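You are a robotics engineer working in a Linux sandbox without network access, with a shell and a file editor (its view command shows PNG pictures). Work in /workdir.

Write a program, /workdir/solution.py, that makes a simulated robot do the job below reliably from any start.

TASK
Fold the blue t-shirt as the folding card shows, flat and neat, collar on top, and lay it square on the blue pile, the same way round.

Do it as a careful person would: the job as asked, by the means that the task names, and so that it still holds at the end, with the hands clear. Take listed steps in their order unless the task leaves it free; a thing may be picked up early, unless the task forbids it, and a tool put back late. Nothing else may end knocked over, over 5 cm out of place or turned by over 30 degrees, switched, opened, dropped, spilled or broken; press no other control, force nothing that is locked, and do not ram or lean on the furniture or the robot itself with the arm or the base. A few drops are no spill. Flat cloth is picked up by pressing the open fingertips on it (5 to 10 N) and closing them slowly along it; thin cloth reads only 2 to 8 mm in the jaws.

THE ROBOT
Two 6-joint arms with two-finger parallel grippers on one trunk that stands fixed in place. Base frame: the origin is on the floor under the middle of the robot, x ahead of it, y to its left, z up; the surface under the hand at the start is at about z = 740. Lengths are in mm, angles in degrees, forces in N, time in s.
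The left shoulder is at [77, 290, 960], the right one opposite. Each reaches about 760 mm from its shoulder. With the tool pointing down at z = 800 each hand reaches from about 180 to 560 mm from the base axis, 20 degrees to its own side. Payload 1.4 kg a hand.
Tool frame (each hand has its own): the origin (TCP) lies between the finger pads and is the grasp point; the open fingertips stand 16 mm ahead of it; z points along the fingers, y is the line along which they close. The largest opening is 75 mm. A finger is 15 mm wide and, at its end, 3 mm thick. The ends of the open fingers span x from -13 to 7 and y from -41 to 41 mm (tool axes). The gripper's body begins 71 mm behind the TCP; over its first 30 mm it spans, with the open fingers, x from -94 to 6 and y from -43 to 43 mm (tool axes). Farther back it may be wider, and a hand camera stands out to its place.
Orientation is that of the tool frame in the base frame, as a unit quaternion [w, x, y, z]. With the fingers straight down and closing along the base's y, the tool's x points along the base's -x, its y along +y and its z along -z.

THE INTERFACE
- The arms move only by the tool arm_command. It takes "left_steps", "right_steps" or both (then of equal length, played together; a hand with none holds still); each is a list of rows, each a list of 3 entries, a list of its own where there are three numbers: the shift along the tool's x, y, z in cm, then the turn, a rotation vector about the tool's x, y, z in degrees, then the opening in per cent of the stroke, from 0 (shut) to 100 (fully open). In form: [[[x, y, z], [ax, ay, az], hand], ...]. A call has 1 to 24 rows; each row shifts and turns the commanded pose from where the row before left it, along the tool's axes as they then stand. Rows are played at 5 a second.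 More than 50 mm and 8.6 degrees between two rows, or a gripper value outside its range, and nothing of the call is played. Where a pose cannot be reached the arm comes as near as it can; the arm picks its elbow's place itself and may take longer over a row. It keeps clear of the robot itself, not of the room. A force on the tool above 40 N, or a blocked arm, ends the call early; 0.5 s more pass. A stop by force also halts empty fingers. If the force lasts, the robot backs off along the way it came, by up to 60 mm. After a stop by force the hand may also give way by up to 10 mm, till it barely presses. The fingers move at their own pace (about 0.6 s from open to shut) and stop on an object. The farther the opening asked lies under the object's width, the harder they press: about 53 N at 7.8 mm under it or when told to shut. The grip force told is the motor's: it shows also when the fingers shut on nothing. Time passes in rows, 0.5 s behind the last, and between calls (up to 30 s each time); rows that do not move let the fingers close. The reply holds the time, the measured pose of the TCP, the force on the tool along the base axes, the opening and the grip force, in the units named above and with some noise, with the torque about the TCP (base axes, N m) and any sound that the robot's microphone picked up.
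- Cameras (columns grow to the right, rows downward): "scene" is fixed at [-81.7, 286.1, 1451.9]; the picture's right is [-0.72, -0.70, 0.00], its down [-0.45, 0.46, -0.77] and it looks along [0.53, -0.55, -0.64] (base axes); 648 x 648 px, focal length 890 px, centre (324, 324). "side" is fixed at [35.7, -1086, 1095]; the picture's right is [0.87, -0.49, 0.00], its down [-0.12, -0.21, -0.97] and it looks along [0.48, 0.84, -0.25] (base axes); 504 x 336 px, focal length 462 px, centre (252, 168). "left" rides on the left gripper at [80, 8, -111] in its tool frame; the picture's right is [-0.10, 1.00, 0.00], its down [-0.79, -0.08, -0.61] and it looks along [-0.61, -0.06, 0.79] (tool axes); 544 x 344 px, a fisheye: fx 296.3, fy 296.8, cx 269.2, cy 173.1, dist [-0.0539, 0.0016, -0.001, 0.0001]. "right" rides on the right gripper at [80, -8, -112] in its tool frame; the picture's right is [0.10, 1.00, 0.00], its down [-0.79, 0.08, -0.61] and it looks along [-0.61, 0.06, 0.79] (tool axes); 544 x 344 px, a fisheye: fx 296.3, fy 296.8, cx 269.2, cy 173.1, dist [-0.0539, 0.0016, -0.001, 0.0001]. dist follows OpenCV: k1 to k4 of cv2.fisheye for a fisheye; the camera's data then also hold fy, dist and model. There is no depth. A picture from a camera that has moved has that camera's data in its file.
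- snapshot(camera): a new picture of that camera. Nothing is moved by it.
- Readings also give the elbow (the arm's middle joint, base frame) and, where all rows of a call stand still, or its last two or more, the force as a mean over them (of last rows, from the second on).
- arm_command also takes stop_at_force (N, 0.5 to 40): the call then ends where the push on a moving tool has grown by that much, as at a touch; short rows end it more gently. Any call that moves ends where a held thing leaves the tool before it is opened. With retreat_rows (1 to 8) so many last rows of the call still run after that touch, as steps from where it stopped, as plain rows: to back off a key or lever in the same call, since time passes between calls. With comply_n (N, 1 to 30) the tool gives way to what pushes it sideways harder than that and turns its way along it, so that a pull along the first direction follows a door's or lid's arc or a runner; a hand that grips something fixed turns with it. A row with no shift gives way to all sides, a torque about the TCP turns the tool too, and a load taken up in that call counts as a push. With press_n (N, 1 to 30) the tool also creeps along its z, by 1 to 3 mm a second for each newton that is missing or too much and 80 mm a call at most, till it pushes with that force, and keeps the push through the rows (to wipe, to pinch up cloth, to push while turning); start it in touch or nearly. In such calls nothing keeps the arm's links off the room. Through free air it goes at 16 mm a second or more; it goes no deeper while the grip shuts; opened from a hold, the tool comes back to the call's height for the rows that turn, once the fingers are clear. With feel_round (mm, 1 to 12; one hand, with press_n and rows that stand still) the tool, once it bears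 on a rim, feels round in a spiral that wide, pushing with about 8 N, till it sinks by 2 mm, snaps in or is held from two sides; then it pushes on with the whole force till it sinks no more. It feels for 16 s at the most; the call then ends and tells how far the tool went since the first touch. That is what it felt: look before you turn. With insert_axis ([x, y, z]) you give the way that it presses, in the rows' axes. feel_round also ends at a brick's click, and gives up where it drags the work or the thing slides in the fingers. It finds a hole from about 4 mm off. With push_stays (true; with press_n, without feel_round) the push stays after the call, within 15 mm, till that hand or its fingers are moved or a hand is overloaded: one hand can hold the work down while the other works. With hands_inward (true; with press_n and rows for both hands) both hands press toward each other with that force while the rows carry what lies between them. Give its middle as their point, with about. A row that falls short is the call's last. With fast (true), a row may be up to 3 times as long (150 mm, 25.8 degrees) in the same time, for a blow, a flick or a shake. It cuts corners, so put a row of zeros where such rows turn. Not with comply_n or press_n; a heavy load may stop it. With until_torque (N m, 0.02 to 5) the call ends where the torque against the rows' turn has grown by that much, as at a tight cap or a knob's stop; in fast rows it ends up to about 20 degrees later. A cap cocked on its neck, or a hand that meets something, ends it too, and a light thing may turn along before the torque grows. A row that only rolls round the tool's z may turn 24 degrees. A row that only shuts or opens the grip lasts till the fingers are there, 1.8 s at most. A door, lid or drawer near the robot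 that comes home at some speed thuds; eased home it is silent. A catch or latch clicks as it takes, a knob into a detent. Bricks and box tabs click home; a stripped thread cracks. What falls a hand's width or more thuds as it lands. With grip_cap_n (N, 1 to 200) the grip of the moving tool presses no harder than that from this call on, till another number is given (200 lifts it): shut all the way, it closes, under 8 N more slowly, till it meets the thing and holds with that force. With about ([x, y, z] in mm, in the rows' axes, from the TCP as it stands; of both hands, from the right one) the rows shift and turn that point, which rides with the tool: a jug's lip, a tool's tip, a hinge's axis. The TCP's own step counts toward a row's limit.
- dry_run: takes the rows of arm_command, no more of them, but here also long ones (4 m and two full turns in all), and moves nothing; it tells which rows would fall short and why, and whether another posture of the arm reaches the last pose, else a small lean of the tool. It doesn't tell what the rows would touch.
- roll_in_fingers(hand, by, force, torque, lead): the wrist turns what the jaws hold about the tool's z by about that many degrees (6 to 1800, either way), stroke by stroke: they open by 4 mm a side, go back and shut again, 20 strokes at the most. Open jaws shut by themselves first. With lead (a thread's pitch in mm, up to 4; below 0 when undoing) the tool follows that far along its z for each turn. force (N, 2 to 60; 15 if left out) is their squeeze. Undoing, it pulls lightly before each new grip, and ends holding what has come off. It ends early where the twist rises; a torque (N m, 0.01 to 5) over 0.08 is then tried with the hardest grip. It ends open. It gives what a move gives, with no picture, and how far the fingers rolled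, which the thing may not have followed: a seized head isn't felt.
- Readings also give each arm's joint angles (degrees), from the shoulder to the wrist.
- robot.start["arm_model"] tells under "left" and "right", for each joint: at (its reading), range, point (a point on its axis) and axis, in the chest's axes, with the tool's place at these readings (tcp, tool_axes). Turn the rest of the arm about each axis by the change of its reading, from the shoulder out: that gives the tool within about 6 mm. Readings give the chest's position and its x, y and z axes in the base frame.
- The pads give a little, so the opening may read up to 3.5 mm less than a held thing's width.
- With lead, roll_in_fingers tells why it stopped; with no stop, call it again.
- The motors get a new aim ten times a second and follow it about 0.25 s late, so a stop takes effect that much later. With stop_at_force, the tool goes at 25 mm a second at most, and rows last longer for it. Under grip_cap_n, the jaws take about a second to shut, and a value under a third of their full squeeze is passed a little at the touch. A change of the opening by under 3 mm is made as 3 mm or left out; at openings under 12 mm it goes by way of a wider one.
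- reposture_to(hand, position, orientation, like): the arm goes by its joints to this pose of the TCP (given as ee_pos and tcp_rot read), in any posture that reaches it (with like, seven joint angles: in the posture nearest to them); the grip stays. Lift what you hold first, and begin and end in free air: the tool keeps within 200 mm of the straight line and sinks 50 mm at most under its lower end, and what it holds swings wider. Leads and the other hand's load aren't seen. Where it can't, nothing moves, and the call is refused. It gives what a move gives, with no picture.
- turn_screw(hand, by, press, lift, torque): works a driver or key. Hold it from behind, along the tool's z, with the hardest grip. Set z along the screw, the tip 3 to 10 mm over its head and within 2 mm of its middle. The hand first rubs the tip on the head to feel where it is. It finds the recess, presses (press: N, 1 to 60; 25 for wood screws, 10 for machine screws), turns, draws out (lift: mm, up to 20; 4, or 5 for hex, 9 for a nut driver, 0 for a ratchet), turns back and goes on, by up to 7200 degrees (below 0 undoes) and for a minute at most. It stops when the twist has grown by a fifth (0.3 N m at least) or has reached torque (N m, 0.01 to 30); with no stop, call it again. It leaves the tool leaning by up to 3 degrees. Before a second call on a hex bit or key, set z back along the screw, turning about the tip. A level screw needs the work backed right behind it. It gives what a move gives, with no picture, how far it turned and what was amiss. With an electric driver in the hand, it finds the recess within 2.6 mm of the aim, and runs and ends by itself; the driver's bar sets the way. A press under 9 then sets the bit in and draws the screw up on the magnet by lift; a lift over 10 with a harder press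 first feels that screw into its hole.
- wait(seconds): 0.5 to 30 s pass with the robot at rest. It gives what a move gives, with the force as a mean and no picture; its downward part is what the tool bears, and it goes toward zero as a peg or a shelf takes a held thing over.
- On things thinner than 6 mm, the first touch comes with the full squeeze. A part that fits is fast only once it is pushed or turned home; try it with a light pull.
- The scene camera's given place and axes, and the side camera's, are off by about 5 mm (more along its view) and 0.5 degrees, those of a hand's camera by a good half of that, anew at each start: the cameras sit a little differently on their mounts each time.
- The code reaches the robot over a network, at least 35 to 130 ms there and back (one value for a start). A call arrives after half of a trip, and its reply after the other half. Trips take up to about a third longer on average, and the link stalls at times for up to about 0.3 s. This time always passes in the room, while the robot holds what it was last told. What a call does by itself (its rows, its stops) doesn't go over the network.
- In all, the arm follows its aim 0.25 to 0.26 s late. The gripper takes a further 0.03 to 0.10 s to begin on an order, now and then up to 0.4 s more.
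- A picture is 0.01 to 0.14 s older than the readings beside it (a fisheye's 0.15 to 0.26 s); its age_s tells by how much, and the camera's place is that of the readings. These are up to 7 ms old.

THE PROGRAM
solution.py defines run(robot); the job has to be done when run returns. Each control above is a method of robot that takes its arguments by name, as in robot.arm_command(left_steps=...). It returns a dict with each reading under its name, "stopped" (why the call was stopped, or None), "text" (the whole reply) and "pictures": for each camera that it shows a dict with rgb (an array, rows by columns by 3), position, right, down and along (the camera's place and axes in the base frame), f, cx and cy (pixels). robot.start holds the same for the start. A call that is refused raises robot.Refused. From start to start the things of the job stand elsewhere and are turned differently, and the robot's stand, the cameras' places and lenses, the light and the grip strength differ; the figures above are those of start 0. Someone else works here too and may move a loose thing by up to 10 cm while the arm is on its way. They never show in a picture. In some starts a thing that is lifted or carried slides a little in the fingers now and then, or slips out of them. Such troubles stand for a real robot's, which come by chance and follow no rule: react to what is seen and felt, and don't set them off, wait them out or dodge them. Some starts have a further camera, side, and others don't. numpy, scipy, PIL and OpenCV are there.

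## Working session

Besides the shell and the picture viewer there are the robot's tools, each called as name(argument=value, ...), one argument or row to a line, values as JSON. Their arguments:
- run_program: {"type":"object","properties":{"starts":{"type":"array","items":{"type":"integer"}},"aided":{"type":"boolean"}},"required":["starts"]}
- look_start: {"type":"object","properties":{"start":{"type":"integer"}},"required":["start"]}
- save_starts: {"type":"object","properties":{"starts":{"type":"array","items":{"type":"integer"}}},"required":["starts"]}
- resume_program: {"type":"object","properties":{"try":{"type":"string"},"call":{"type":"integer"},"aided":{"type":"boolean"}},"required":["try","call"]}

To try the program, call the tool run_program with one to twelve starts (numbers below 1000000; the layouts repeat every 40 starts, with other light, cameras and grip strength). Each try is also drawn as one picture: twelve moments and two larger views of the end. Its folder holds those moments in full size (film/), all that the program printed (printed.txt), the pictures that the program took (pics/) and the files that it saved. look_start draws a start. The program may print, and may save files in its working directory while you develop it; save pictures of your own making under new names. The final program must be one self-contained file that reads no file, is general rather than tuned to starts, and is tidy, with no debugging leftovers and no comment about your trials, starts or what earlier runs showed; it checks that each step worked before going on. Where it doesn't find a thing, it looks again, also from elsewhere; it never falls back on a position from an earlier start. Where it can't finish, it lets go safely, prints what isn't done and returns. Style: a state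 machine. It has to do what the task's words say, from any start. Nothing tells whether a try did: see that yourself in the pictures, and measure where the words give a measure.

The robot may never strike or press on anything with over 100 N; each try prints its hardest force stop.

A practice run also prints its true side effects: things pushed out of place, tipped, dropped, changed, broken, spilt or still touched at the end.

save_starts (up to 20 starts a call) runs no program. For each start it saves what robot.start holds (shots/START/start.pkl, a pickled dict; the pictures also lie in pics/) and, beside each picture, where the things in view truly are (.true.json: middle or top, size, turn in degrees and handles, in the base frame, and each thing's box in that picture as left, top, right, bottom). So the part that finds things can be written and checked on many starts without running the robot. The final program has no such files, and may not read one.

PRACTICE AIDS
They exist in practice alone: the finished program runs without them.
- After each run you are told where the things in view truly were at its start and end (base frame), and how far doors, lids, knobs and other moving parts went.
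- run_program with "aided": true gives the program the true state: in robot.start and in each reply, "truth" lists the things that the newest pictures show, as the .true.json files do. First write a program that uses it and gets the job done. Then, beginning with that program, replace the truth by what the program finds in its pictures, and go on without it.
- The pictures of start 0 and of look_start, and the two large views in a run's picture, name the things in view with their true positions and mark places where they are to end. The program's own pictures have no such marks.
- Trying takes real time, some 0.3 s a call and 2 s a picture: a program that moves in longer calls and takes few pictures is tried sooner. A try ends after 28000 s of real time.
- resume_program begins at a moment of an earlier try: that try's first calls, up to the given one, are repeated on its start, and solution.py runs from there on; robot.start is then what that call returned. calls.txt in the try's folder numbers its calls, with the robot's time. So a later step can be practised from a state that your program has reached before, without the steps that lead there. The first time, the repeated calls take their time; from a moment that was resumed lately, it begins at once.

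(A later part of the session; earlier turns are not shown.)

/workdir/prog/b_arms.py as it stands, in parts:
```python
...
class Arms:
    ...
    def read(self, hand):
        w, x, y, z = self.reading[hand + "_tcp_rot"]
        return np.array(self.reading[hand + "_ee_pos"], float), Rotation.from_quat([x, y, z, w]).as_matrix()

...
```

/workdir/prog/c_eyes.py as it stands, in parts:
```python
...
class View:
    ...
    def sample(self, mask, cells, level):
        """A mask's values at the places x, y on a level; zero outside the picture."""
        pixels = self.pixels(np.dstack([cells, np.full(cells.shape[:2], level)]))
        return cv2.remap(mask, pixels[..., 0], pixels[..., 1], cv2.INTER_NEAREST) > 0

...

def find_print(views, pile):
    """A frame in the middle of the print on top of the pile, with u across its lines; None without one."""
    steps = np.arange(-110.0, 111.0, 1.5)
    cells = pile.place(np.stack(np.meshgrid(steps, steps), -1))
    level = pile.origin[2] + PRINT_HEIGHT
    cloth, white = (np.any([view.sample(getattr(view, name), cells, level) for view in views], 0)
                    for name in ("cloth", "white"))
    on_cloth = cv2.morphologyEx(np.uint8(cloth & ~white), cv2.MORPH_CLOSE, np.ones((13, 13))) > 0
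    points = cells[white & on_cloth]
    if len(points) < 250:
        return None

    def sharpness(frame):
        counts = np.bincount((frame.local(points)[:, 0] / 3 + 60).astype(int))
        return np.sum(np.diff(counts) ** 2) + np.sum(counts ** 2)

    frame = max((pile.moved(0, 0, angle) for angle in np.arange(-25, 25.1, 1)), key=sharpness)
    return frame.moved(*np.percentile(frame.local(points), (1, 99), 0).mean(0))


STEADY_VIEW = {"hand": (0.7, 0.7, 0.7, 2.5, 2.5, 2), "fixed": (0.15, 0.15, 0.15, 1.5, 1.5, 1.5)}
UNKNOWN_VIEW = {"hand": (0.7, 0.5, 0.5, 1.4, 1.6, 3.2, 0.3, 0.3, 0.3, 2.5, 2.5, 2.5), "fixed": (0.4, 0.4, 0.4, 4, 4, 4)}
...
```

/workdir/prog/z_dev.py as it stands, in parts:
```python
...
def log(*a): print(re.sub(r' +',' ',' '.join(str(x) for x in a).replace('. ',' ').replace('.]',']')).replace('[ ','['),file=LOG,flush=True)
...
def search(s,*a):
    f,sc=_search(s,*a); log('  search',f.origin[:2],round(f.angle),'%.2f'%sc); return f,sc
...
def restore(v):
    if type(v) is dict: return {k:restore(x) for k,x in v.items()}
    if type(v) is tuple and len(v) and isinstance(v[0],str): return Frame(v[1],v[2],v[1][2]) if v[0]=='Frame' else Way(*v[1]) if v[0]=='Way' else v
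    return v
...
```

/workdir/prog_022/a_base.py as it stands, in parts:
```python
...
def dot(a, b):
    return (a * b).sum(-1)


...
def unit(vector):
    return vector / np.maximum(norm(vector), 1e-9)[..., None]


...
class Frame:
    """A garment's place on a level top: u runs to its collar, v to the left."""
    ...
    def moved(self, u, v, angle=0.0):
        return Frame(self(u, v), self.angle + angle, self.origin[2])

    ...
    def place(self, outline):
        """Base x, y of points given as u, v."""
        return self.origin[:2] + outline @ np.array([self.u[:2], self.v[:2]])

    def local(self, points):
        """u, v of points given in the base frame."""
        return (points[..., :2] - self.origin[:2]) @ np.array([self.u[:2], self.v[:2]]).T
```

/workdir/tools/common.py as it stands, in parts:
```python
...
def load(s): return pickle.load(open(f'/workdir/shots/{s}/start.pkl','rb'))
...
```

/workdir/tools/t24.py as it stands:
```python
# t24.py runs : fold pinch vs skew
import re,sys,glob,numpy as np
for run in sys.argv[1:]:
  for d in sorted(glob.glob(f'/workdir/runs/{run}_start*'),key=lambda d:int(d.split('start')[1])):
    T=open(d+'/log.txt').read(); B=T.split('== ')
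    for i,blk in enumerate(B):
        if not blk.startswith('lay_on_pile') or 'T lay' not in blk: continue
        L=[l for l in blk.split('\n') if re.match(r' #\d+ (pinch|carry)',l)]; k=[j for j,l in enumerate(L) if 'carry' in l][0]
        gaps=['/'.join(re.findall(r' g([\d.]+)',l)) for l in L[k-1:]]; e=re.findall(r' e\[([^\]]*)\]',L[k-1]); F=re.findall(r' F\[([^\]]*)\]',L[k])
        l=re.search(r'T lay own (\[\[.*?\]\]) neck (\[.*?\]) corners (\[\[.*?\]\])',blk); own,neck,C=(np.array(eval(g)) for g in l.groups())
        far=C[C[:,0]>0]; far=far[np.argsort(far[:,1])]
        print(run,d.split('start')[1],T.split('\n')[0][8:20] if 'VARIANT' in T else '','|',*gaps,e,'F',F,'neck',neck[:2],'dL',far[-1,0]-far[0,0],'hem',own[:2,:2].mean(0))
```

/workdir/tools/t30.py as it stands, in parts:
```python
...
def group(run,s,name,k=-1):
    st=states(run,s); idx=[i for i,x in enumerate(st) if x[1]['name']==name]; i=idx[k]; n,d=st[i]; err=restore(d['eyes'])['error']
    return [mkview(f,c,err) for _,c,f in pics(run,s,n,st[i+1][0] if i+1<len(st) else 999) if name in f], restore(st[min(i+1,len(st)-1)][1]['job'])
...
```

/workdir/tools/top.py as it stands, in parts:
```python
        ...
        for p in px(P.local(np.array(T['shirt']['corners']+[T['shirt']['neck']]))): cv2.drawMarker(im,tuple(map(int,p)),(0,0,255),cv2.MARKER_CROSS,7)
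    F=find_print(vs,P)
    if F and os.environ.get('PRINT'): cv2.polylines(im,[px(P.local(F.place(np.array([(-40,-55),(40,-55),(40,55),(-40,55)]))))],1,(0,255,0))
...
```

View /workdir/v/a1.png

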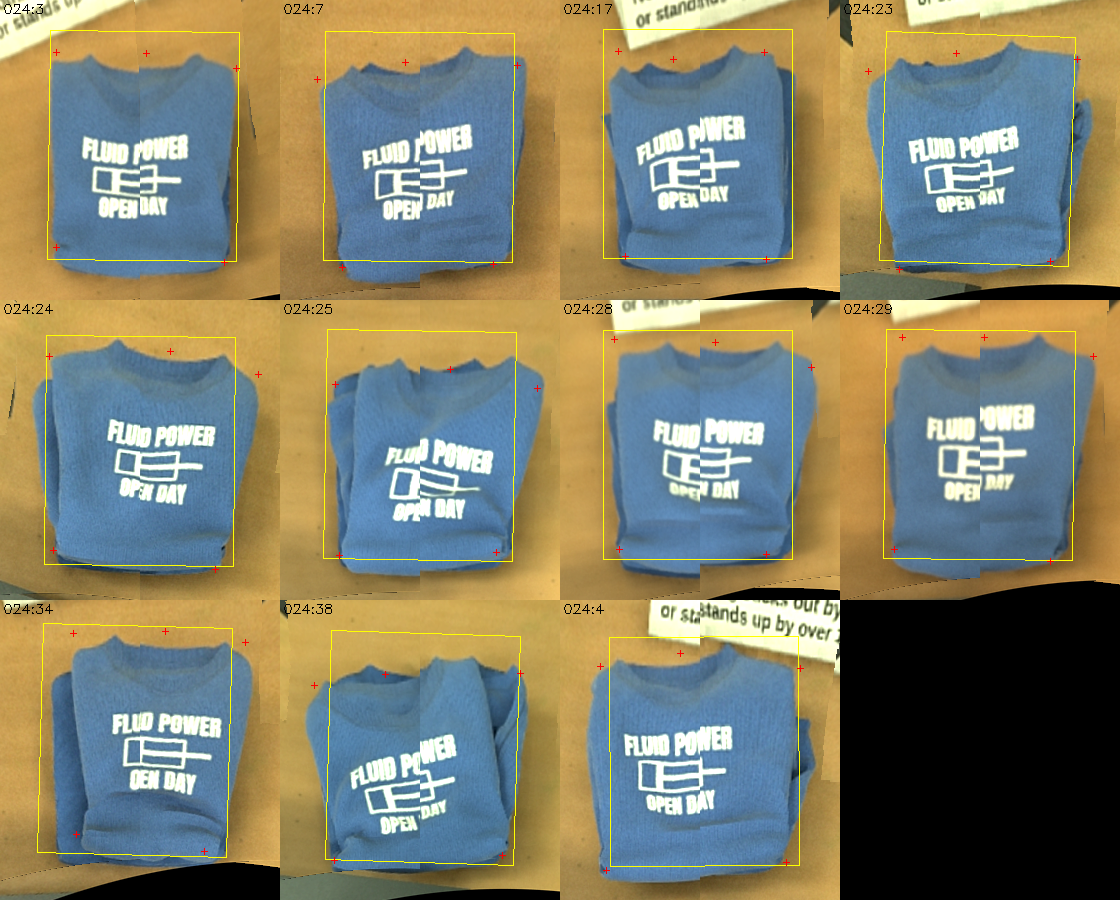

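```bash
cd /workdir; for s in 0 3 7 17 23 24 25 28 29 34 38 4; do f=runs/024_start$s/log.txt; echo -n "$s "; awk '/== fold_hem/{exit} /^ shirt/{a=$0} / T inspect_shirt/{b=$0} END{print a; print "   " b}' $f | sed 's/array//g; s/T inspect_shirt//' | cut -c1-190; grep -m1 "^ bundle" $f; done; python3 - <<'E'
import pickle,glob
f=sorted(glob.glob('/workdir/runs/024_start3/p_inspect_pile*'))[-1]; t=pickle.load(open(f,'rb'))['truth']; print(t['shirt']); print(t[2])
E
```

```text
0  shirt [242.9 -49.2] 8.2 (1, -1) {1: ([71.5, 79.9]), -1: ([70.2, 91.6])} None
     own [[9, -19, 7], [10, 55, 7], [351, -57, 22], [360, 78, 13]] neck [429, 18, 3] corners [[3, -64], [425, -73], [424, 98], [-3, 72]] top 31
3  shirt [245.5 45.5] 0.5 (1, -1) {1: ([79.9, 85.8]), -1: ([77.7, 88.2])} None
     own [[15, -1, 18], [17, 64, 8], [348, -72, 20], [352, 56, 13]] neck [425, -17, 3] corners [[6, -83], [421, -99], [420, 75], [7, 71]] top 26
 bundle [536 42.9] -2.4 [213 178.6 177.3]
7  shirt [257.6 71.8] -6.3 (1, -1) {1: ([84.5, 86 ]), -1: ([79.2, 88.7])} None
     own [[6, -42, 8], [15, 54, 6], [352, -71, 16], [349, 59, 10]] neck [423, -13, 3] corners [[414, -101], [419, 78], [2, 76], [1, -83]] top 27
 bundle [553.4 34.6] -8.2 [214.1 176.7 182.4]
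17  shirt [261.9 62.7] -5.1 (1, -1) {1: ([77.9, 78.9]), -1: ([73.1, 85 ])} None
     own [[17, -61, 8], [10, 54, 7], [350, -75, 18], [349, 68, 16]] neck [423, -9, 3] corners [[419, -90], [420, 73], [2, 71], [5, -74]] top 29
 bundle [559.3 33.6] -6.6 [220.2 162.4 166.9]
23  shirt [239.7 57.8] -3.8 (1, -1) {1: ([84.6, 86.3]), -1: ([79.4, 84.7])} None
     own [[6, -61, 7], [44, 21, 15], [346, -72, 20], [347, 58, 11]] neck [424, -7, 3] corners [[415, -98], [423, 75], [2, 72], [1, -85]] top 37
 bundle [538.8 37.1] -5.5 [217.5 178.1 183.7]
24  shirt [255.8 3.1] 4.4 (1, -1) {1: ([83.4, 85.3]), -1: ([85.3, 85.2])} None
     own [[-2, -65, 8], [6, 70, 11], [344, -74, 16], [336, 38, 18]] neck [417, -11, 3] corners [[-5, -89], [412, -93], [412, 77], [-3, 77]] top 28
 bundle [553.6 20.4] 3.4 [216.3 176.6 181.3]
25  shirt [215.2 63.8] 0.8 (1, -1) {1: ([79.6, 78.5]), -1: ([74.4, 86 ])} None
     own [[47, -118, 9], [17, 65, 13], [355, -88, 19], [362, 55, 18]] neck [432, -8, 3] corners [[6, -79], [425, -97], [432, 64], [7, 72]] top 32
 bundle [558.2 59.1] 0.2 [221 172.4 165.6]
28  shirt [260.1 4.5] 3.6 (1, -1) {1: ([81.4, 87.5]), -1: ([76.5, 90.3])} None
     own [[14, -53, 7], [12, 57, 7], [340, -73, 17], [350, 57, 12]] neck [417, -7, 3] corners [[5, -80], [410, -97], [412, 80], [2, 75]] top 26
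 bundle [553.9 22.5] 3.5 [218.9 173 174.2]
29  shirt [238.1 44.6] 4.1 (1, -1) {1: ([79.5, 87.9]), -1: ([82.6, 83.6])} None
     own [[12, -57, 7], [60, 23, 15], [358, -65, 19], [353, 52, 18]] neck [431, 0, 3] corners [[5, -79], [429, -82], [423, 88], [8, 67]] top 36
 bundle [551 72.2] 5.6 [216.7 174.8 175.2]
34  shirt [234.6 78.5] -0.4 (1, -1) {1: ([64.4, 54.5]), -1: ([95.1, 93.4])} None
     own [[15, -25, 19], [66, 104, 3], [356, -119, 9], [363, 38, 18]] neck [436, -13, 3] corners [[430, -99], [449, 42], [66, 104], [10, -100]] top 26
 bundle [542.2 54.7] 1.2 [217.3 158.4 169.7]
38  shirt [245.3 101 ] 1.4 (1, -1) {1: ([102.8, 78 ]), -1: ([102.8, 77.4])} None
     own [[9, -72, 8], [4, 77, 7], [342, -70, 13], [335, 68, 7]] neck [419, -2, 3] corners [[4, -104], [420, -84], [412, 81], [8, 98]] top 27
 bundle [553.9 109.9] 0.6 [226.8 190.7 186.2]
4  shirt [260.2 59.9] 15.7 (1, -1) {1: ([108., 86]), -1: ([96.2, 81.6])} None
     own [[-2, -76, 7], [-11, 80, 8], [328, -57, 17], [324, 30, 14]] neck [411, -5, 3] corners [[-9, -97], [410, -87], [402, 86], [-7, 100]] top 29
 bundle [558.4 143.6] 18.8 [217.4 192.1 179 ]
{'name': 'blue t-shirt', 'centre': [359.0, -357.0, 816.0], 'corners': [[424.0, -474.0, 813.0], [493.0, -307.0, 817.0], [307.0, -249.0, 821.0], [243.0, -405.0, 831.0]], 'top_z': 838.0, 'own_corners': [[468.0, -349.0, 807.0], [412.0, -431.0, 809.0], [412.0, -317.0, 817.0], [389.0, -430.0, 829.0]], 'lies_open': 0.26, 'neck': [465.0, -393.0, 804.0]}
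{'name': 'folded blue t-shirt', 'centre': [378.0, -363.0, 792.0], 'size': [189.0, 229.0, 21.0], 'yaw': -108.0, 'tilt': 0, 'foot_top_z': [782.0, 802.0]}
```

```bash
cd /workdir; python3 tools/t24.py 022 024 | cut -c1-200; CROP=.25,.75,.25,.95 python3 tools/pv.py v/a2.png 200 024 "3 7 24 28 29" held_left held_right hang_left hang_right
```

```text
022 0 0 0 4 | 7.8/8.8 4.4/8.3 4.4/8.3 4.2/8.3 ['4 -2 -6', '-3 -2 -6'] F ['1 -0 1', '0 0 -1'] neck [106  22] dL -20 hem [ 55.  -33.5]
022 4 1 0 8 | 6.4/5.5 6.2/5.3 6.0/5.3 6.0/5.3 ['-1 -1 -11', '-3 -0 -5'] F ['-1 -0 -2', '0 -1 -1'] neck [110  22] dL 5 hem [33.5 -3.5]
022 7 1 0 8 | 8.8/4.3 8.2/4.3 8.1/4.2 8.2/4.0 ['3 1 -2', '14 -0 -9'] F ['1 -0 -1', '-0 1 -1'] neck [71 18] dL -33 hem [58.  5.]
022 17 0 1 4 | 8.7/6.4 8.1/6.2 8.1/6.2 7.8/6.2 ['-3 -3 -6', '-2 1 -6'] F ['-1 -0 0', '-1 -1 -1'] neck [ 94 -16] dL 14 hem [ 64.5 -24.5]
022 23 1 0 6 | 6.4/7.2 6.4/7.2 6.4/7.0 6.1/7.0 ['-4 -2 -6', '-2 2 -4'] F ['2 -0 2', '2 -2 0'] neck [ 93 -11] dL 6 hem [33.  19.5]
022 24 0 1 8 | 6.8/8.1 6.7/7.9 6.7/7.7 6.5/7.7 ['-3 -2 -4', '-4 3 -9'] F ['-2 0 -2', '1 -0 -1'] neck [89  5] dL -1 hem [ 43.5 -17.5]
022 25 1 1 4 | 6.5/7.0 6.2/6.8 6.1/6.8 6.1/6.8 ['1 1 -1', '-2 -0 -5'] F ['-0 -0 -2', '3 -2 2'] neck [92 14] dL -20 hem [60. -6.]
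022 28 0 0 6 | 7.1/7.6 6.7/7.1 6.7/6.9 6.4/6.9 ['2 -1 -4', '-3 1 -2'] F ['1 1 -1', '2 -1 1'] neck [99  2] dL -6 hem [54.5  1. ]
022 29 1 0 8 | 6.9/6.1 6.8/4.2 6.6/4.0 6.6/4.0 ['-6 -1 -6', '1 0 -2'] F ['-1 0 -2', '5 -2 4'] neck [113 -11] dL 29 hem [ 48. -26.]
022 34 1 1 4 | 6.8/6.7 6.1/2.9 6.0/2.8 5.8/2.6 ['-7 -1 -5', '2 -2 -1'] F ['0 1 2', '1 -1 2'] neck [111 -40] dL 44 hem [45.5 -7.5]
024 3 0 30 2 | 6.8/7.1 6.5/6.8 6.5/6.8 6.5/6.5 ['-1 1 -6', '-4 -0 -6'] F ['-1 0 -2', '0 0 -0'] neck [89  0] dL 12 hem [67.5 -5. ]
024 4 1 22 2 | 6.4/8.1 6.2/4.1 6.2/3.9 6.0/3.9 ['1 -1 -5', '-4 -2 -8'] F ['-2 -1 -2', '-0 1 -2'] neck [98 24] dL 4 hem [ 52.5 -19. ]
024 7 1 30 2 | 7.6/8.4 7.0/8.2 7.0/8.1 6.9/8.2 ['1 -1 -10', '1 -2 -3'] F ['0 -1 -1', '0 1 -1'] neck [84 12] dL -14 hem [58.5 -6. ]
024 17 1 22 2 | 7.1/8.5 6.7/8.3 6.7/7.8 6.4/7.8 ['-3 -2 -12', '-4 2 -11'] F ['-1 -1 -1', '-0 0 -2'] neck [85 22] dL 3 hem [ 53.5 -13. ]
024 23 0 22 2 | 6.4/6.7 6.1/6.4 6.1/6.4 5.8/6.1 ['-2 -2 -8', '-3 -0 -8'] F ['2 0 4', '0 0 -1'] neck [96 22] dL -15 hem [ 36.  -20.5]
024 24 1 30 6 | 7.7/7.4 7.6/2.9 7.6/2.7 7.6/2.7 ['-3 -1 -6', '0 -1 -6'] F ['-1 -0 -1', '0 -2 -1'] neck [ 98 -31] dL 18 hem [49.5  5.5]
024 25 0 30 6 | 7.2/7.0 6.8/3.6 6.8/3.5 6.6/3.5 ['-1 -3 -8', '5 0 -5'] F ['0 0 -1', '0 0 -1'] neck [ 74 -29] dL -2 hem [ 68. -14.]
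024 28 1 22 6 | 7.1/6.9 6.7/6.4 6.7/6.4 6.7/6.4 ['1 -3 -8', '1 2 -10'] F ['-0 -1 -1', '-1 2 -2'] neck [101 -18] dL 29 hem [ 57.5 -15. ]
024 29 1 30 2 | 7.2/6.8 7.0/4.0 6.9/3.9 6.8/3.8 ['3 1 -3', '-5 2 -15'] F ['1 -1 -3', '3 -0 2'] neck [105  -4] dL 17 hem [ 39.5 -18. ]
024 34 0 30 2 | 7.3/7.0 7.1/3.7 7.0/3.4 7.0/3.0 ['-8 -2 -12', '-1 1 -7'] F ['0 -0 -1', '0 0 -2'] neck [111 -30] dL 7 hem [ 54.  -22.5]
024 38 0 22 2 | 7.5/7.8 6.9/7.2 6.6/7.2 6.6/7.2 ['3 -2 -8', '-4 5 -14'] F ['2 0 0', '-0 1 -2'] neck [71 36] dL -16 hem [ 67.  -19.5]
```

View /workdir/v/a2.png

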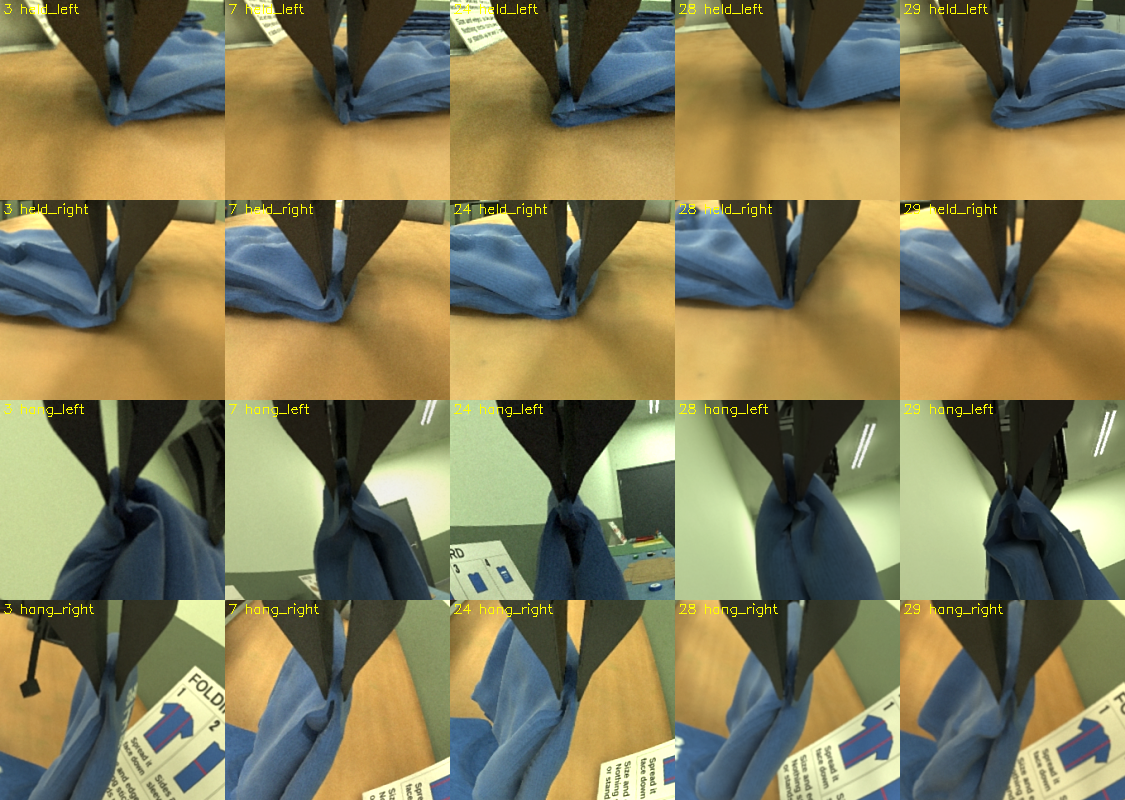

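```bash
cd /workdir; cat > tools/t31.py <<'E'
# t31.py runs : skew of the held bundle before lifting vs after the lay
import sys; sys.path.insert(0,'/workdir/tools'); from dv import *
R=[]
for run in sys.argv[1:]:
  for d in sorted(glob.glob(f'/workdir/runs/{run}_start*'),key=lambda d:int(d.split('start')[1])):
    s=int(d.split('start')[1]); T=open(d+'/log.txt').read(); B=T.split('== ')
    for i,blk in enumerate(B):
        if not blk.startswith('lay_on_pile') or 'T lay' not in blk: continue
        call=int(re.search(r'call (\d+)',blk).group(1)); S=pickle.load(open(f'{d}/s_{call:03d}.pkl','rb')); J=restore(S['job']); b=J['bundle']
        last=[x for x in B[:i] if x.startswith('inspect_bundle')][-1]; l=re.search(r'own (\[\[.*?\]\]) neck (\[.*?\]) corners (\[\[.*?\]\])',last); own0,neck0,C0=(np.array(eval(g)) for g in l.groups())
        L=[l for l in blk.split('\n') if re.match(r' #\d+ (pinch|carry)',l)]; k=[j for j,l in enumerate(L) if 'carry' in l][0]
        tips=[np.array(x.split(),float) for x in re.findall(r'\| [lr] \[([^\]]*)\]',L[k-1])]; e=[np.array(x.split(),float) for x in re.findall(r' e\[([^\]]*)\]',L[k-1])]
        r,l_=[b.local(t) for t in tips]; pred=dot(neck0[:2]-(r+l_)/2,unit(l_-r)); r2,l2=[b.local(t+x) for t,x in zip(tips,e)]; pred2=dot(neck0[:2]-(r2+l2)/2,unit(l2-r2))
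        l=re.search(r'T lay own (\[\[.*?\]\]) neck (\[.*?\]) corners (\[\[.*?\]\])',blk); own,neck,C=(np.array(eval(g)) for g in l.groups())
        h=re.search(r'T hang own (\[\[.*?\]\]) neck (\[.*?\])',blk); hn=eval(h.group(2))
        g=[float(x) for x in re.findall(r' g([\d.]+)',L[-1])]
        print(run,s,'neck0',neck0[:2],'hem0',own0[:2,:2].mean(0),'tips r,l',r.round(),l_.round(),'pred %.0f %.0f'%(pred,pred2),'hang',hn,'neck',neck[:2],'hem',own[:2,:2].mean(0),g); R.append((pred,pred2,neck[1],min(g)>5,hn[1]))
R=np.array(R,float); ok=R[:,3]>0; print(np.corrcoef(R[ok][:,[0,1,2,4]].T).round(2),R[ok].std(0),R[ok].mean(0))
E
python3 tools/t31.py 022 024
```

```text
022 0 neck0 [113   2] hem0 [76.5  5.5] tips r,l [-94.  65.] [-73. -65.] pred 29 41 hang [108, 12, 57] neck [106  22] hem [ 55.  -33.5] [4.2, 8.3]
022 4 neck0 [112  -6] hem0 [ 75. -15.] tips r,l [-83.  67.] [-81. -67.] pred 9 12 hang [144, 13, 38] neck [110  22] hem [33.5 -3.5] [6.0, 5.3]
022 7 neck0 [100   2] hem0 [101.5  18. ] tips r,l [-62.  65.] [-65. -65.] pred -6 -21 hang [115, 6, 55] neck [71 18] hem [58.  5.] [8.2, 4.0]
022 17 neck0 [101   0] hem0 [76.5 24.5] tips r,l [-82.  68.] [-86. -68.] pred -5 -5 hang [164, 13, 59] neck [ 94 -16] hem [ 64.5 -24.5] [7.8, 6.2]
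022 23 neck0 [103  -7] hem0 [59. -1.] tips r,l [-82.  63.] [-100.  -63.] pred -21 -24 hang [128, -2, 59] neck [ 93 -11] hem [33.  19.5] [6.1, 7.0]
022 24 neck0 [103  -3] hem0 [83. 15.] tips r,l [-93.  62.] [-88. -62.] pred 12 13 hang [122, 16, 55] neck [89  5] hem [ 43.5 -17.5] [6.5, 7.7]
022 25 neck0 [104   3] hem0 [90.  18.5] tips r,l [-86.  63.] [-83. -63.] pred 1 5 hang [126, 10, 43] neck [92 14] hem [60. -6.] [6.1, 6.8]
022 28 neck0 [101   1] hem0 [75.5  4.5] tips r,l [-92.  67.] [-87. -67.] pred 5 12 hang [147, 6, 41] neck [99  2] hem [54.5  1. ] [6.4, 6.9]
022 29 neck0 [110  -2] hem0 [ 66.5 -10. ] tips r,l [-95.  60.] [-101.  -60.] pred -8 -19 hang [130, -17, 46] neck [113 -11] hem [ 48. -26.] [6.6, 4.0]
022 34 neck0 [101   0] hem0 [ 64.5 -10. ] tips r,l [-95.  68.] [-99. -68.] pred -7 -18 hang [136, -30, 32] neck [111 -40] hem [45.5 -7.5] [5.8, 2.6]
024 3 neck0 [91 -2] hem0 [78.  45.5] tips r,l [-84.  58.] [-90. -58.] pred -7 -3 hang [148, 3, 50] neck [89  0] hem [67.5 -5. ] [6.5, 6.5]
024 4 neck0 [109   1] hem0 [86.   3.5] tips r,l [-94.  74.] [-101.  -74.] pred -10 -1 hang [138, 18, 43] neck [98 24] hem [ 52.5 -19. ] [6.0, 3.9]
024 7 neck0 [99  3] hem0 [80.5 15.5] tips r,l [-86.  58.] [-85. -58.] pred -2 -0 hang [122, -6, 43] neck [84 12] hem [58.5 -6. ] [6.9, 8.2]
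024 17 neck0 [95 -1] hem0 [ 75. -14.] tips r,l [-89.  61.] [-88. -61.] pred 3 4 hang [159, 35, 68] neck [85 22] hem [ 53.5 -13. ] [6.4, 7.8]
024 23 neck0 [100   1] hem0 [ 75.5 -13. ] tips r,l [-93.  65.] [-93. -65.] pred -1 1 hang [134, 4, 36] neck [96 22] hem [ 36.  -20.5] [5.8, 6.1]
024 24 neck0 [106  -1] hem0 [79.  8.] tips r,l [-86.  62.] [-100.  -61.] pred -21 -24 hang [133, -27, 43] neck [ 98 -31] hem [49.5  5.5] [7.6, 2.7]
024 25 neck0 [81 10] hem0 [102.  -24.5] tips r,l [-75.  52.] [-83. -52.] pred -23 -30 hang [137, -20, 62] neck [ 74 -29] hem [ 68. -14.] [6.6, 3.5]
024 28 neck0 [95  1] hem0 [77.5  0. ] tips r,l [-76.  65.] [-80. -66.] pred -6 -5 hang [136, -6, 44] neck [101 -18] hem [ 57.5 -15. ] [6.7, 6.4]
024 29 neck0 [102   0] hem0 [58. -3.] tips r,l [-98.  56.] [-99. -56.] pred -2 10 hang [158, 21, 59] neck [105  -4] hem [ 39.5 -18. ] [6.8, 3.8]
024 34 neck0 [97  9] hem0 [64. 22.] tips r,l [-90.  50.] [-89. -50.] pred -7 -18 hang [151, -15, 52] neck [111 -30] hem [ 54.  -22.5] [7.0, 3.0]
024 38 neck0 [84  9] hem0 [99. -1.] tips r,l [-73.  69.] [-76. -69.] pred -12 -6 hang [147, 36, 58] neck [71 36] hem [ 67.  -19.5] [6.6, 7.2]
[[1.  1.  0.3 0.2]
 [1.  1.  0.4 0.2]
 [0.3 0.4 1.  0.6]
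 [0.2 0.2 0.6 1. ]] [ 8.7  9.8 16.2  0.  13.3] [-2.   0.4  7.5  1.  10.2]
```

```bash
cd /workdir; cat tools/t30.py; cat var/v22.py; cat tools/seq.sh; cat tools/pin.py
```

```text
# t30.py out run:start[:k] ... : print of the pile (find_pile) and of the laid shirt, per view
import sys; sys.path.insert(0,'/workdir/tools'); from dv import *
np.set_printoptions(precision=0,suppress=True,linewidth=200); rows=[]
def group(run,s,name,k=-1):
    st=states(run,s); idx=[i for i,x in enumerate(st) if x[1]['name']==name]; i=idx[k]; n,d=st[i]; err=restore(d['eyes'])['error']
    return [mkview(f,c,err) for _,c,f in pics(run,s,n,st[i+1][0] if i+1<len(st) else 999) if name in f], restore(st[min(i+1,len(st)-1)][1]['job'])
def rect(v,P,level,k=.8):
    uu,vv=np.meshgrid(np.arange(150,-150,-1/k),np.arange(140,-140,-1/k),indexing='ij'); cells=P.place(np.dstack([uu,vv]))
    px=v.pixels(np.dstack([cells,np.full(uu.shape,level)])); im=cv2.remap(v.lens['rgb'][:,:,::-1].copy(),px[...,0],px[...,1],cv2.INTER_LINEAR).astype(np.float32)
    im=np.clip(im*min(2.5,205/np.percentile(im.max(2),85)),0,255).astype(np.uint8); im[v.sample(v.white,cells,level)]=(0,0,255); im[~v.sample(v.shown,cells,level)]//=3; return im
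if __name__=='__main__':
  for a in sys.argv[2:]:
    run,s=a.split(':')[:2]; v0,J=group(run,s,'find_pile'); v1,_=group(run,s,'inspect_pile',0); P=J['pile']
    rows.append([rect(v,P,P.origin[2]) for v in v0]+[rect(v,P,P.origin[2]+18) for v in v1])
  grid(rows,sys.argv[1])
PLAN={0:(0,0,4),3:(1,1,6),7:(1,0,8),17:(0,1,4),23:(1,0,6),24:(0,1,8),25:(1,1,4),28:(0,0,6),29:(1,0,8),34:(1,1,4),38:(0,1,6),4:(1,0,8)}
def variant():
    global HEM_OPENING,HEM_DEPTH,HEM_HEIGHT,TWO_LAYERS,FORCE
    a,c,FORCE=PLAN[START]; log('VARIANT',a,c,FORCE)
    if a==1: HEM_OPENING,HEM_DEPTH,HEM_HEIGHT=44,36.,30; TWO_LAYERS=Stuff(10,6,10.,1.,2.0)
    if c==1: LAY.update(lean=LEAN)
LEAN=3
_hang=Job.hanging
def hanging(s):
    _hang(s)
    if s.hang%2==0:
        for h in HANDS: SPY.snapshot(h,'lay')
Job.hanging=hanging
def true_frame():
    P=true_pile(); t=SPY.truth['shirt']; C=np.array(t['corners']); C=C[np.argsort(P.local(C)[:,0])]; f,c=C[:2].mean(0),C[2:].mean(0)
    F=Frame(f,heading(c-f),802); return F.moved((F.local(np.array(t['neck']))[0]+11-6)/2,0)
_ip=Job.inspect_pile
def inspect_pile(s):
    _ip(s); s.n_ip=getattr(s,'n_ip',0)+1; P=true_pile(); F=true_frame(); log('  SQ',P.local(F.origin).round(),round(F.angle-P.angle))
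    return s.square_up if s.n_ip<3 and (s.n_ip==1 or norm(P.local(F.origin))>7 or abs(F.angle-P.angle)>3) else None
def square_up(s):
    P=true_pile(); F=true_frame()
    if s.n_ip==1 and norm(P.local(F.origin))<12: P=P.moved(0,15)
    s.hands.push(F,P,{'right':(0,0,90 if START%2 else 0)},ALL_LAYERS._replace(loose=35,pressed=12),FORCE,OPEN,8); return s.inspect_pile
Job.inspect_pile=inspect_pile; Job.square_up=square_up
#!/bin/bash
# seq.sh run : the states of each try
cd /workdir; for d in $(ls -d runs/$1_start* | sort -t t -k3 -n); do s=${d##*start}; echo "$s $(grep VARIANT $d/log.txt | cut -c9-): $(grep '^==' $d/log.txt | awk '{print $2}' | grep -v -E 'inspect_(shirt|bundle)|survey|draw_near|find_pile' | sed 's/fold_//;s/_bundle//;s/_on_pile//;s/inspect_pile/ip/' | uniq -c | awk '{printf "%s%s ",$2,($1>1?"x"$1:"")}') $(grep -E 'GIVEUP|CRASH' $d/log.txt) [$(grep -c '^ !' $d/log.txt)!] $(grep 'T FINAL' $d/log.txt | tail -1 | cut -c10- | sed 's/own.*neck/neck/;s/, / /g')"; done
# table of pinches: pin.py run state starts
import re,sys,glob
run,state=sys.argv[1:3]
for s in sys.argv[3:] or [d.split('start')[1] for d in sorted(glob.glob(f'/workdir/runs/{run}_start*'))]:
    for blk in open(f'/workdir/runs/{run}_start{s}/log.txt').read().split('== '):
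        if not blk.startswith(state): continue
        L=[l for l in blk.split('\n') if re.match(r' #\d+ (pinch|press)',l)]; sh=dict(re.findall(r'shift (\w)\w+ \[?(\S+)',blk)); lo=[l for l in blk.split('\n') if re.match(r' #\d+ lay_over',l)]
        if len(L)<3 or 'CUT' in L[-1]: continue
        for k,(a,b) in enumerate(zip(L[-2].split('| ')[1:],L[-1].split('| ')[1:])):
            g=lambda t,x:re.search(x+r'\[([^\]]*)\]',t).group(1).replace('-0','0')
            print(s,a[0],g(a,' '),'A',g(a,'A'),'sh',sh.get(a[0]),'| e',g(a,'e'),'r',g(a,'r'),'F',[g(x.split('| ')[1+k],'F').split()[2] for x in L if 'press' in x],'| e',g(b,'e'),'F',g(b,'F').split()[2],b.split()[-1],'->',lo[0].split('| ')[1+k].split(' g')[-1].strip() if lo else '')
```

```bash
cd /workdir; python3 - <<'E'
import re
p='prog/c_eyes.py'; s=open(p).read()
a=s.index('def find_print'); b=s.index('STEADY_VIEW = ')
s=s[:a]+'''def find_print(views, pile, height):
    """A frame in the middle of the print that lies so high over the pile's top; None without one."""
    steps = np.arange(-120.0, 121.0, 1.5)
    cells = pile.place(np.stack(np.meshgrid(steps, steps), -1))
    printed = np.zeros(cells.shape[:2], bool)
    for view in views:
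        cloth, white, shown = (view.sample(mask, cells, pile.origin[2] + height)
                               for mask in (view.cloth, view.white, view.shown))
        shirt = cv2.morphologyEx(np.uint8(cloth & ~white), cv2.MORPH_CLOSE, np.ones((15, 15)))
        printed |= white & (cv2.erode(shirt | ~shown, np.ones((7, 7))) > 0)
    patch = cv2.connectedComponents(cv2.dilate(np.uint8(printed), np.ones((11, 11))))[1]
    if printed.sum() < 250:
        return None
    points = cells[printed & (patch == np.bincount(patch[printed]).argmax())]

    def sharpness(frame):
        counts = np.bincount((frame.local(points)[:, 0] / 3 + 60).astype(int))
        return np.sum(np.diff(counts) ** 2) + np.sum(counts ** 2)

    frame = max((pile.moved(0, 0, angle) for angle in np.arange(-25, 25.1, 1)), key=sharpness)
    return frame.moved(*np.percentile(frame.local(points), (1, 99), 0).mean(0))


'''+s[b:]
open(p,'w').write(s)
E
sed -i 's/F=find_print(vs,P)/F=find_print(vs,P,20)/' tools/top.py
cat > tools/t32.py <<'E'
# t32.py run : print vs truth
import sys; sys.path.insert(0,'/workdir/tools'); from t30 import *
R=[]
for d in sorted(glob.glob(f'/workdir/runs/{sys.argv[1]}_start*'),key=lambda d:int(d.split('start')[1])):
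    s=d.split('start')[1]; run=sys.argv[1]
    if 'T FINAL' not in open(d+'/log.txt').read(): continue
    v0,J=group(run,s,'find_pile'); v1,_=group(run,s,'inspect_pile',0); P=J['pile']; T=v1[-1].lens['truth']; B=Frame(T[2]['centre'],T[2]['yaw']+90)
    f=lambda F:np.r_[P.local(F.origin),F.angle-P.angle] if F else None
    a=find_print(v0[1:],P,0); b=find_print(v1[1:],P,20); each=[f(find_print([v],P,20)) for v in v1]
    n=P.local(np.array(T['shirt']['neck'])); C=P.local(np.array(T['shirt']['corners'])); far=C[C[:,0]>0].mean(0); near=C[C[:,0]<0].mean(0)
    print(s,'pile print',f(a),'true pile',f(B),'| shirt print',f(b),'each',*each,'| neck',n,'far',far,'near',near,'pred',P.local(b(122,0)))
    R.append(np.r_[f(b),n,far[1]])
R=np.array(R); A=np.c_[R[:,1],R[:,2],np.ones(len(R))]
for k in(4,5): c=np.linalg.lstsq(A,R[:,k],rcond=None)[0]; print(c.round(2).tolist(),(A@c-R[:,k]))
print((R[:,3]-R[:,0]))
E
python3 tools/t32.py 024
```

```text
3 pile print [-27. -12.   0.] true pile [ 5. -3. -1.] | shirt print [-30.   4.   1.] each [-28.  12.  -3.] [-32.  11.  -3.] [-27.   0.  -3.] | neck [97. -6.] far [90. -6.] near [-104.    0.] pred [92.  6.]
4 pile print [-27.   4.   0.] true pile [-1. -4.  0.] | shirt print [-24.  20.   4.] each [-18.  13.   1.] [-26.  31.   1.] [-21.  16.   1.] | neck [97. 20.] far [83. -0.] near [-116.    4.] pred [98. 28.]
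7 pile print [-19.  -2.   1.] true pile [ 3.  2. -1.] | shirt print [-27.   7.   2.] each [-25.  11.   3.] [-31.   9.   2.] [-23.   1.   3.] | neck [88. 15.] far [78.  3.] near [-115.    2.] pred [95. 11.]
17 pile print [-20.  -1.   1.] true pile [6. 3. 0.] | shirt print [-17.  13.   0.] each [-25.  20.   3.] [-19.  13.   3.] [-13.   9.   2.] | neck [91. 27.] far [99.  9.] near [-107.    4.] pred [105.  13.]
23 pile print [-25.   4.  -1.] true pile [ 1.  3. -2.] | shirt print [-23.  15.   3.] each [-23.  19.   4.] [-24.  14.   5.] [-20.  14.   2.] | neck [97. 24.] far [85.  7.] near [-115.    6.] pred [99. 21.]
24 pile print [-27.   4.  -1.] true pile [-1.  1. -1.] | shirt print [-15. -20.  -1.] each [ -5. -20.   5.] [-14. -15.  -1.] [-16. -22.  -1.] | neck [ 99. -30.] far [ 85. -13.] near [-110.    6.] pred [107. -22.]
25 pile print [-25.  -3.   1.] true pile [ 5.  1. -1.] | shirt print [-34. -18.  -3.] each [-33.  -6. -12.] [-37. -14. -11.] [-32. -15. -11.] | neck [ 81. -30.] far [ 64. -16.] near [-103.    2.] pred [ 88. -24.]
28 pile print [-23.   1.   1.] true pile [ 6.  3. -0.] | shirt print [-13.  -8.  -1.] each [-9.  3. -6.] [-16.  -5.  -5.] [-9. -9. -5.] | neck [108. -15.] far [ 97. -12.] near [-101.    8.] pred [109. -10.]
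29 pile print None true pile [ 6.  1. -1.] | shirt print [-7.  3. -1.] each [-2. -8. -1.] [-10.   3.  -1.] [-1.  1.  1.] | neck [113.  -4.] far [104. -17.] near [-105.    8.] pred [115.   1.]
34 pile print [-28.   1.   1.] true pile [10.  6. -1.] | shirt print [ -5. -25.  -4.] each [ -8. -10.  -5.] [ -6. -28.  -3.] [ -4. -22.  -4.] | neck [119. -25.] far [113. -19.] near [-92.  -0.] pred [117. -34.]
38 pile print [-25.   4.  -1.] true pile [ 3. -2. -2.] | shirt print [-38.  11.  12.] each [-37.  18.  10.] [-43.  11.  11.] [-34.  12.  12.] | neck [76. 35.] far [71.  3.] near [-108.    2.] pred [81. 37.]
[1.13, 1.67, -1.12] [ 11.   8.  -5. -14.  -3.   5.   3.   3.   5. -11.  -4.]
[0.49, 0.38, -6.16] [ 2.  5. -5. -9. -5. -3. -0.  2. 12. -1.  1.]
[127. 121. 115. 108. 120. 114. 115. 120. 119. 124. 114.]
```

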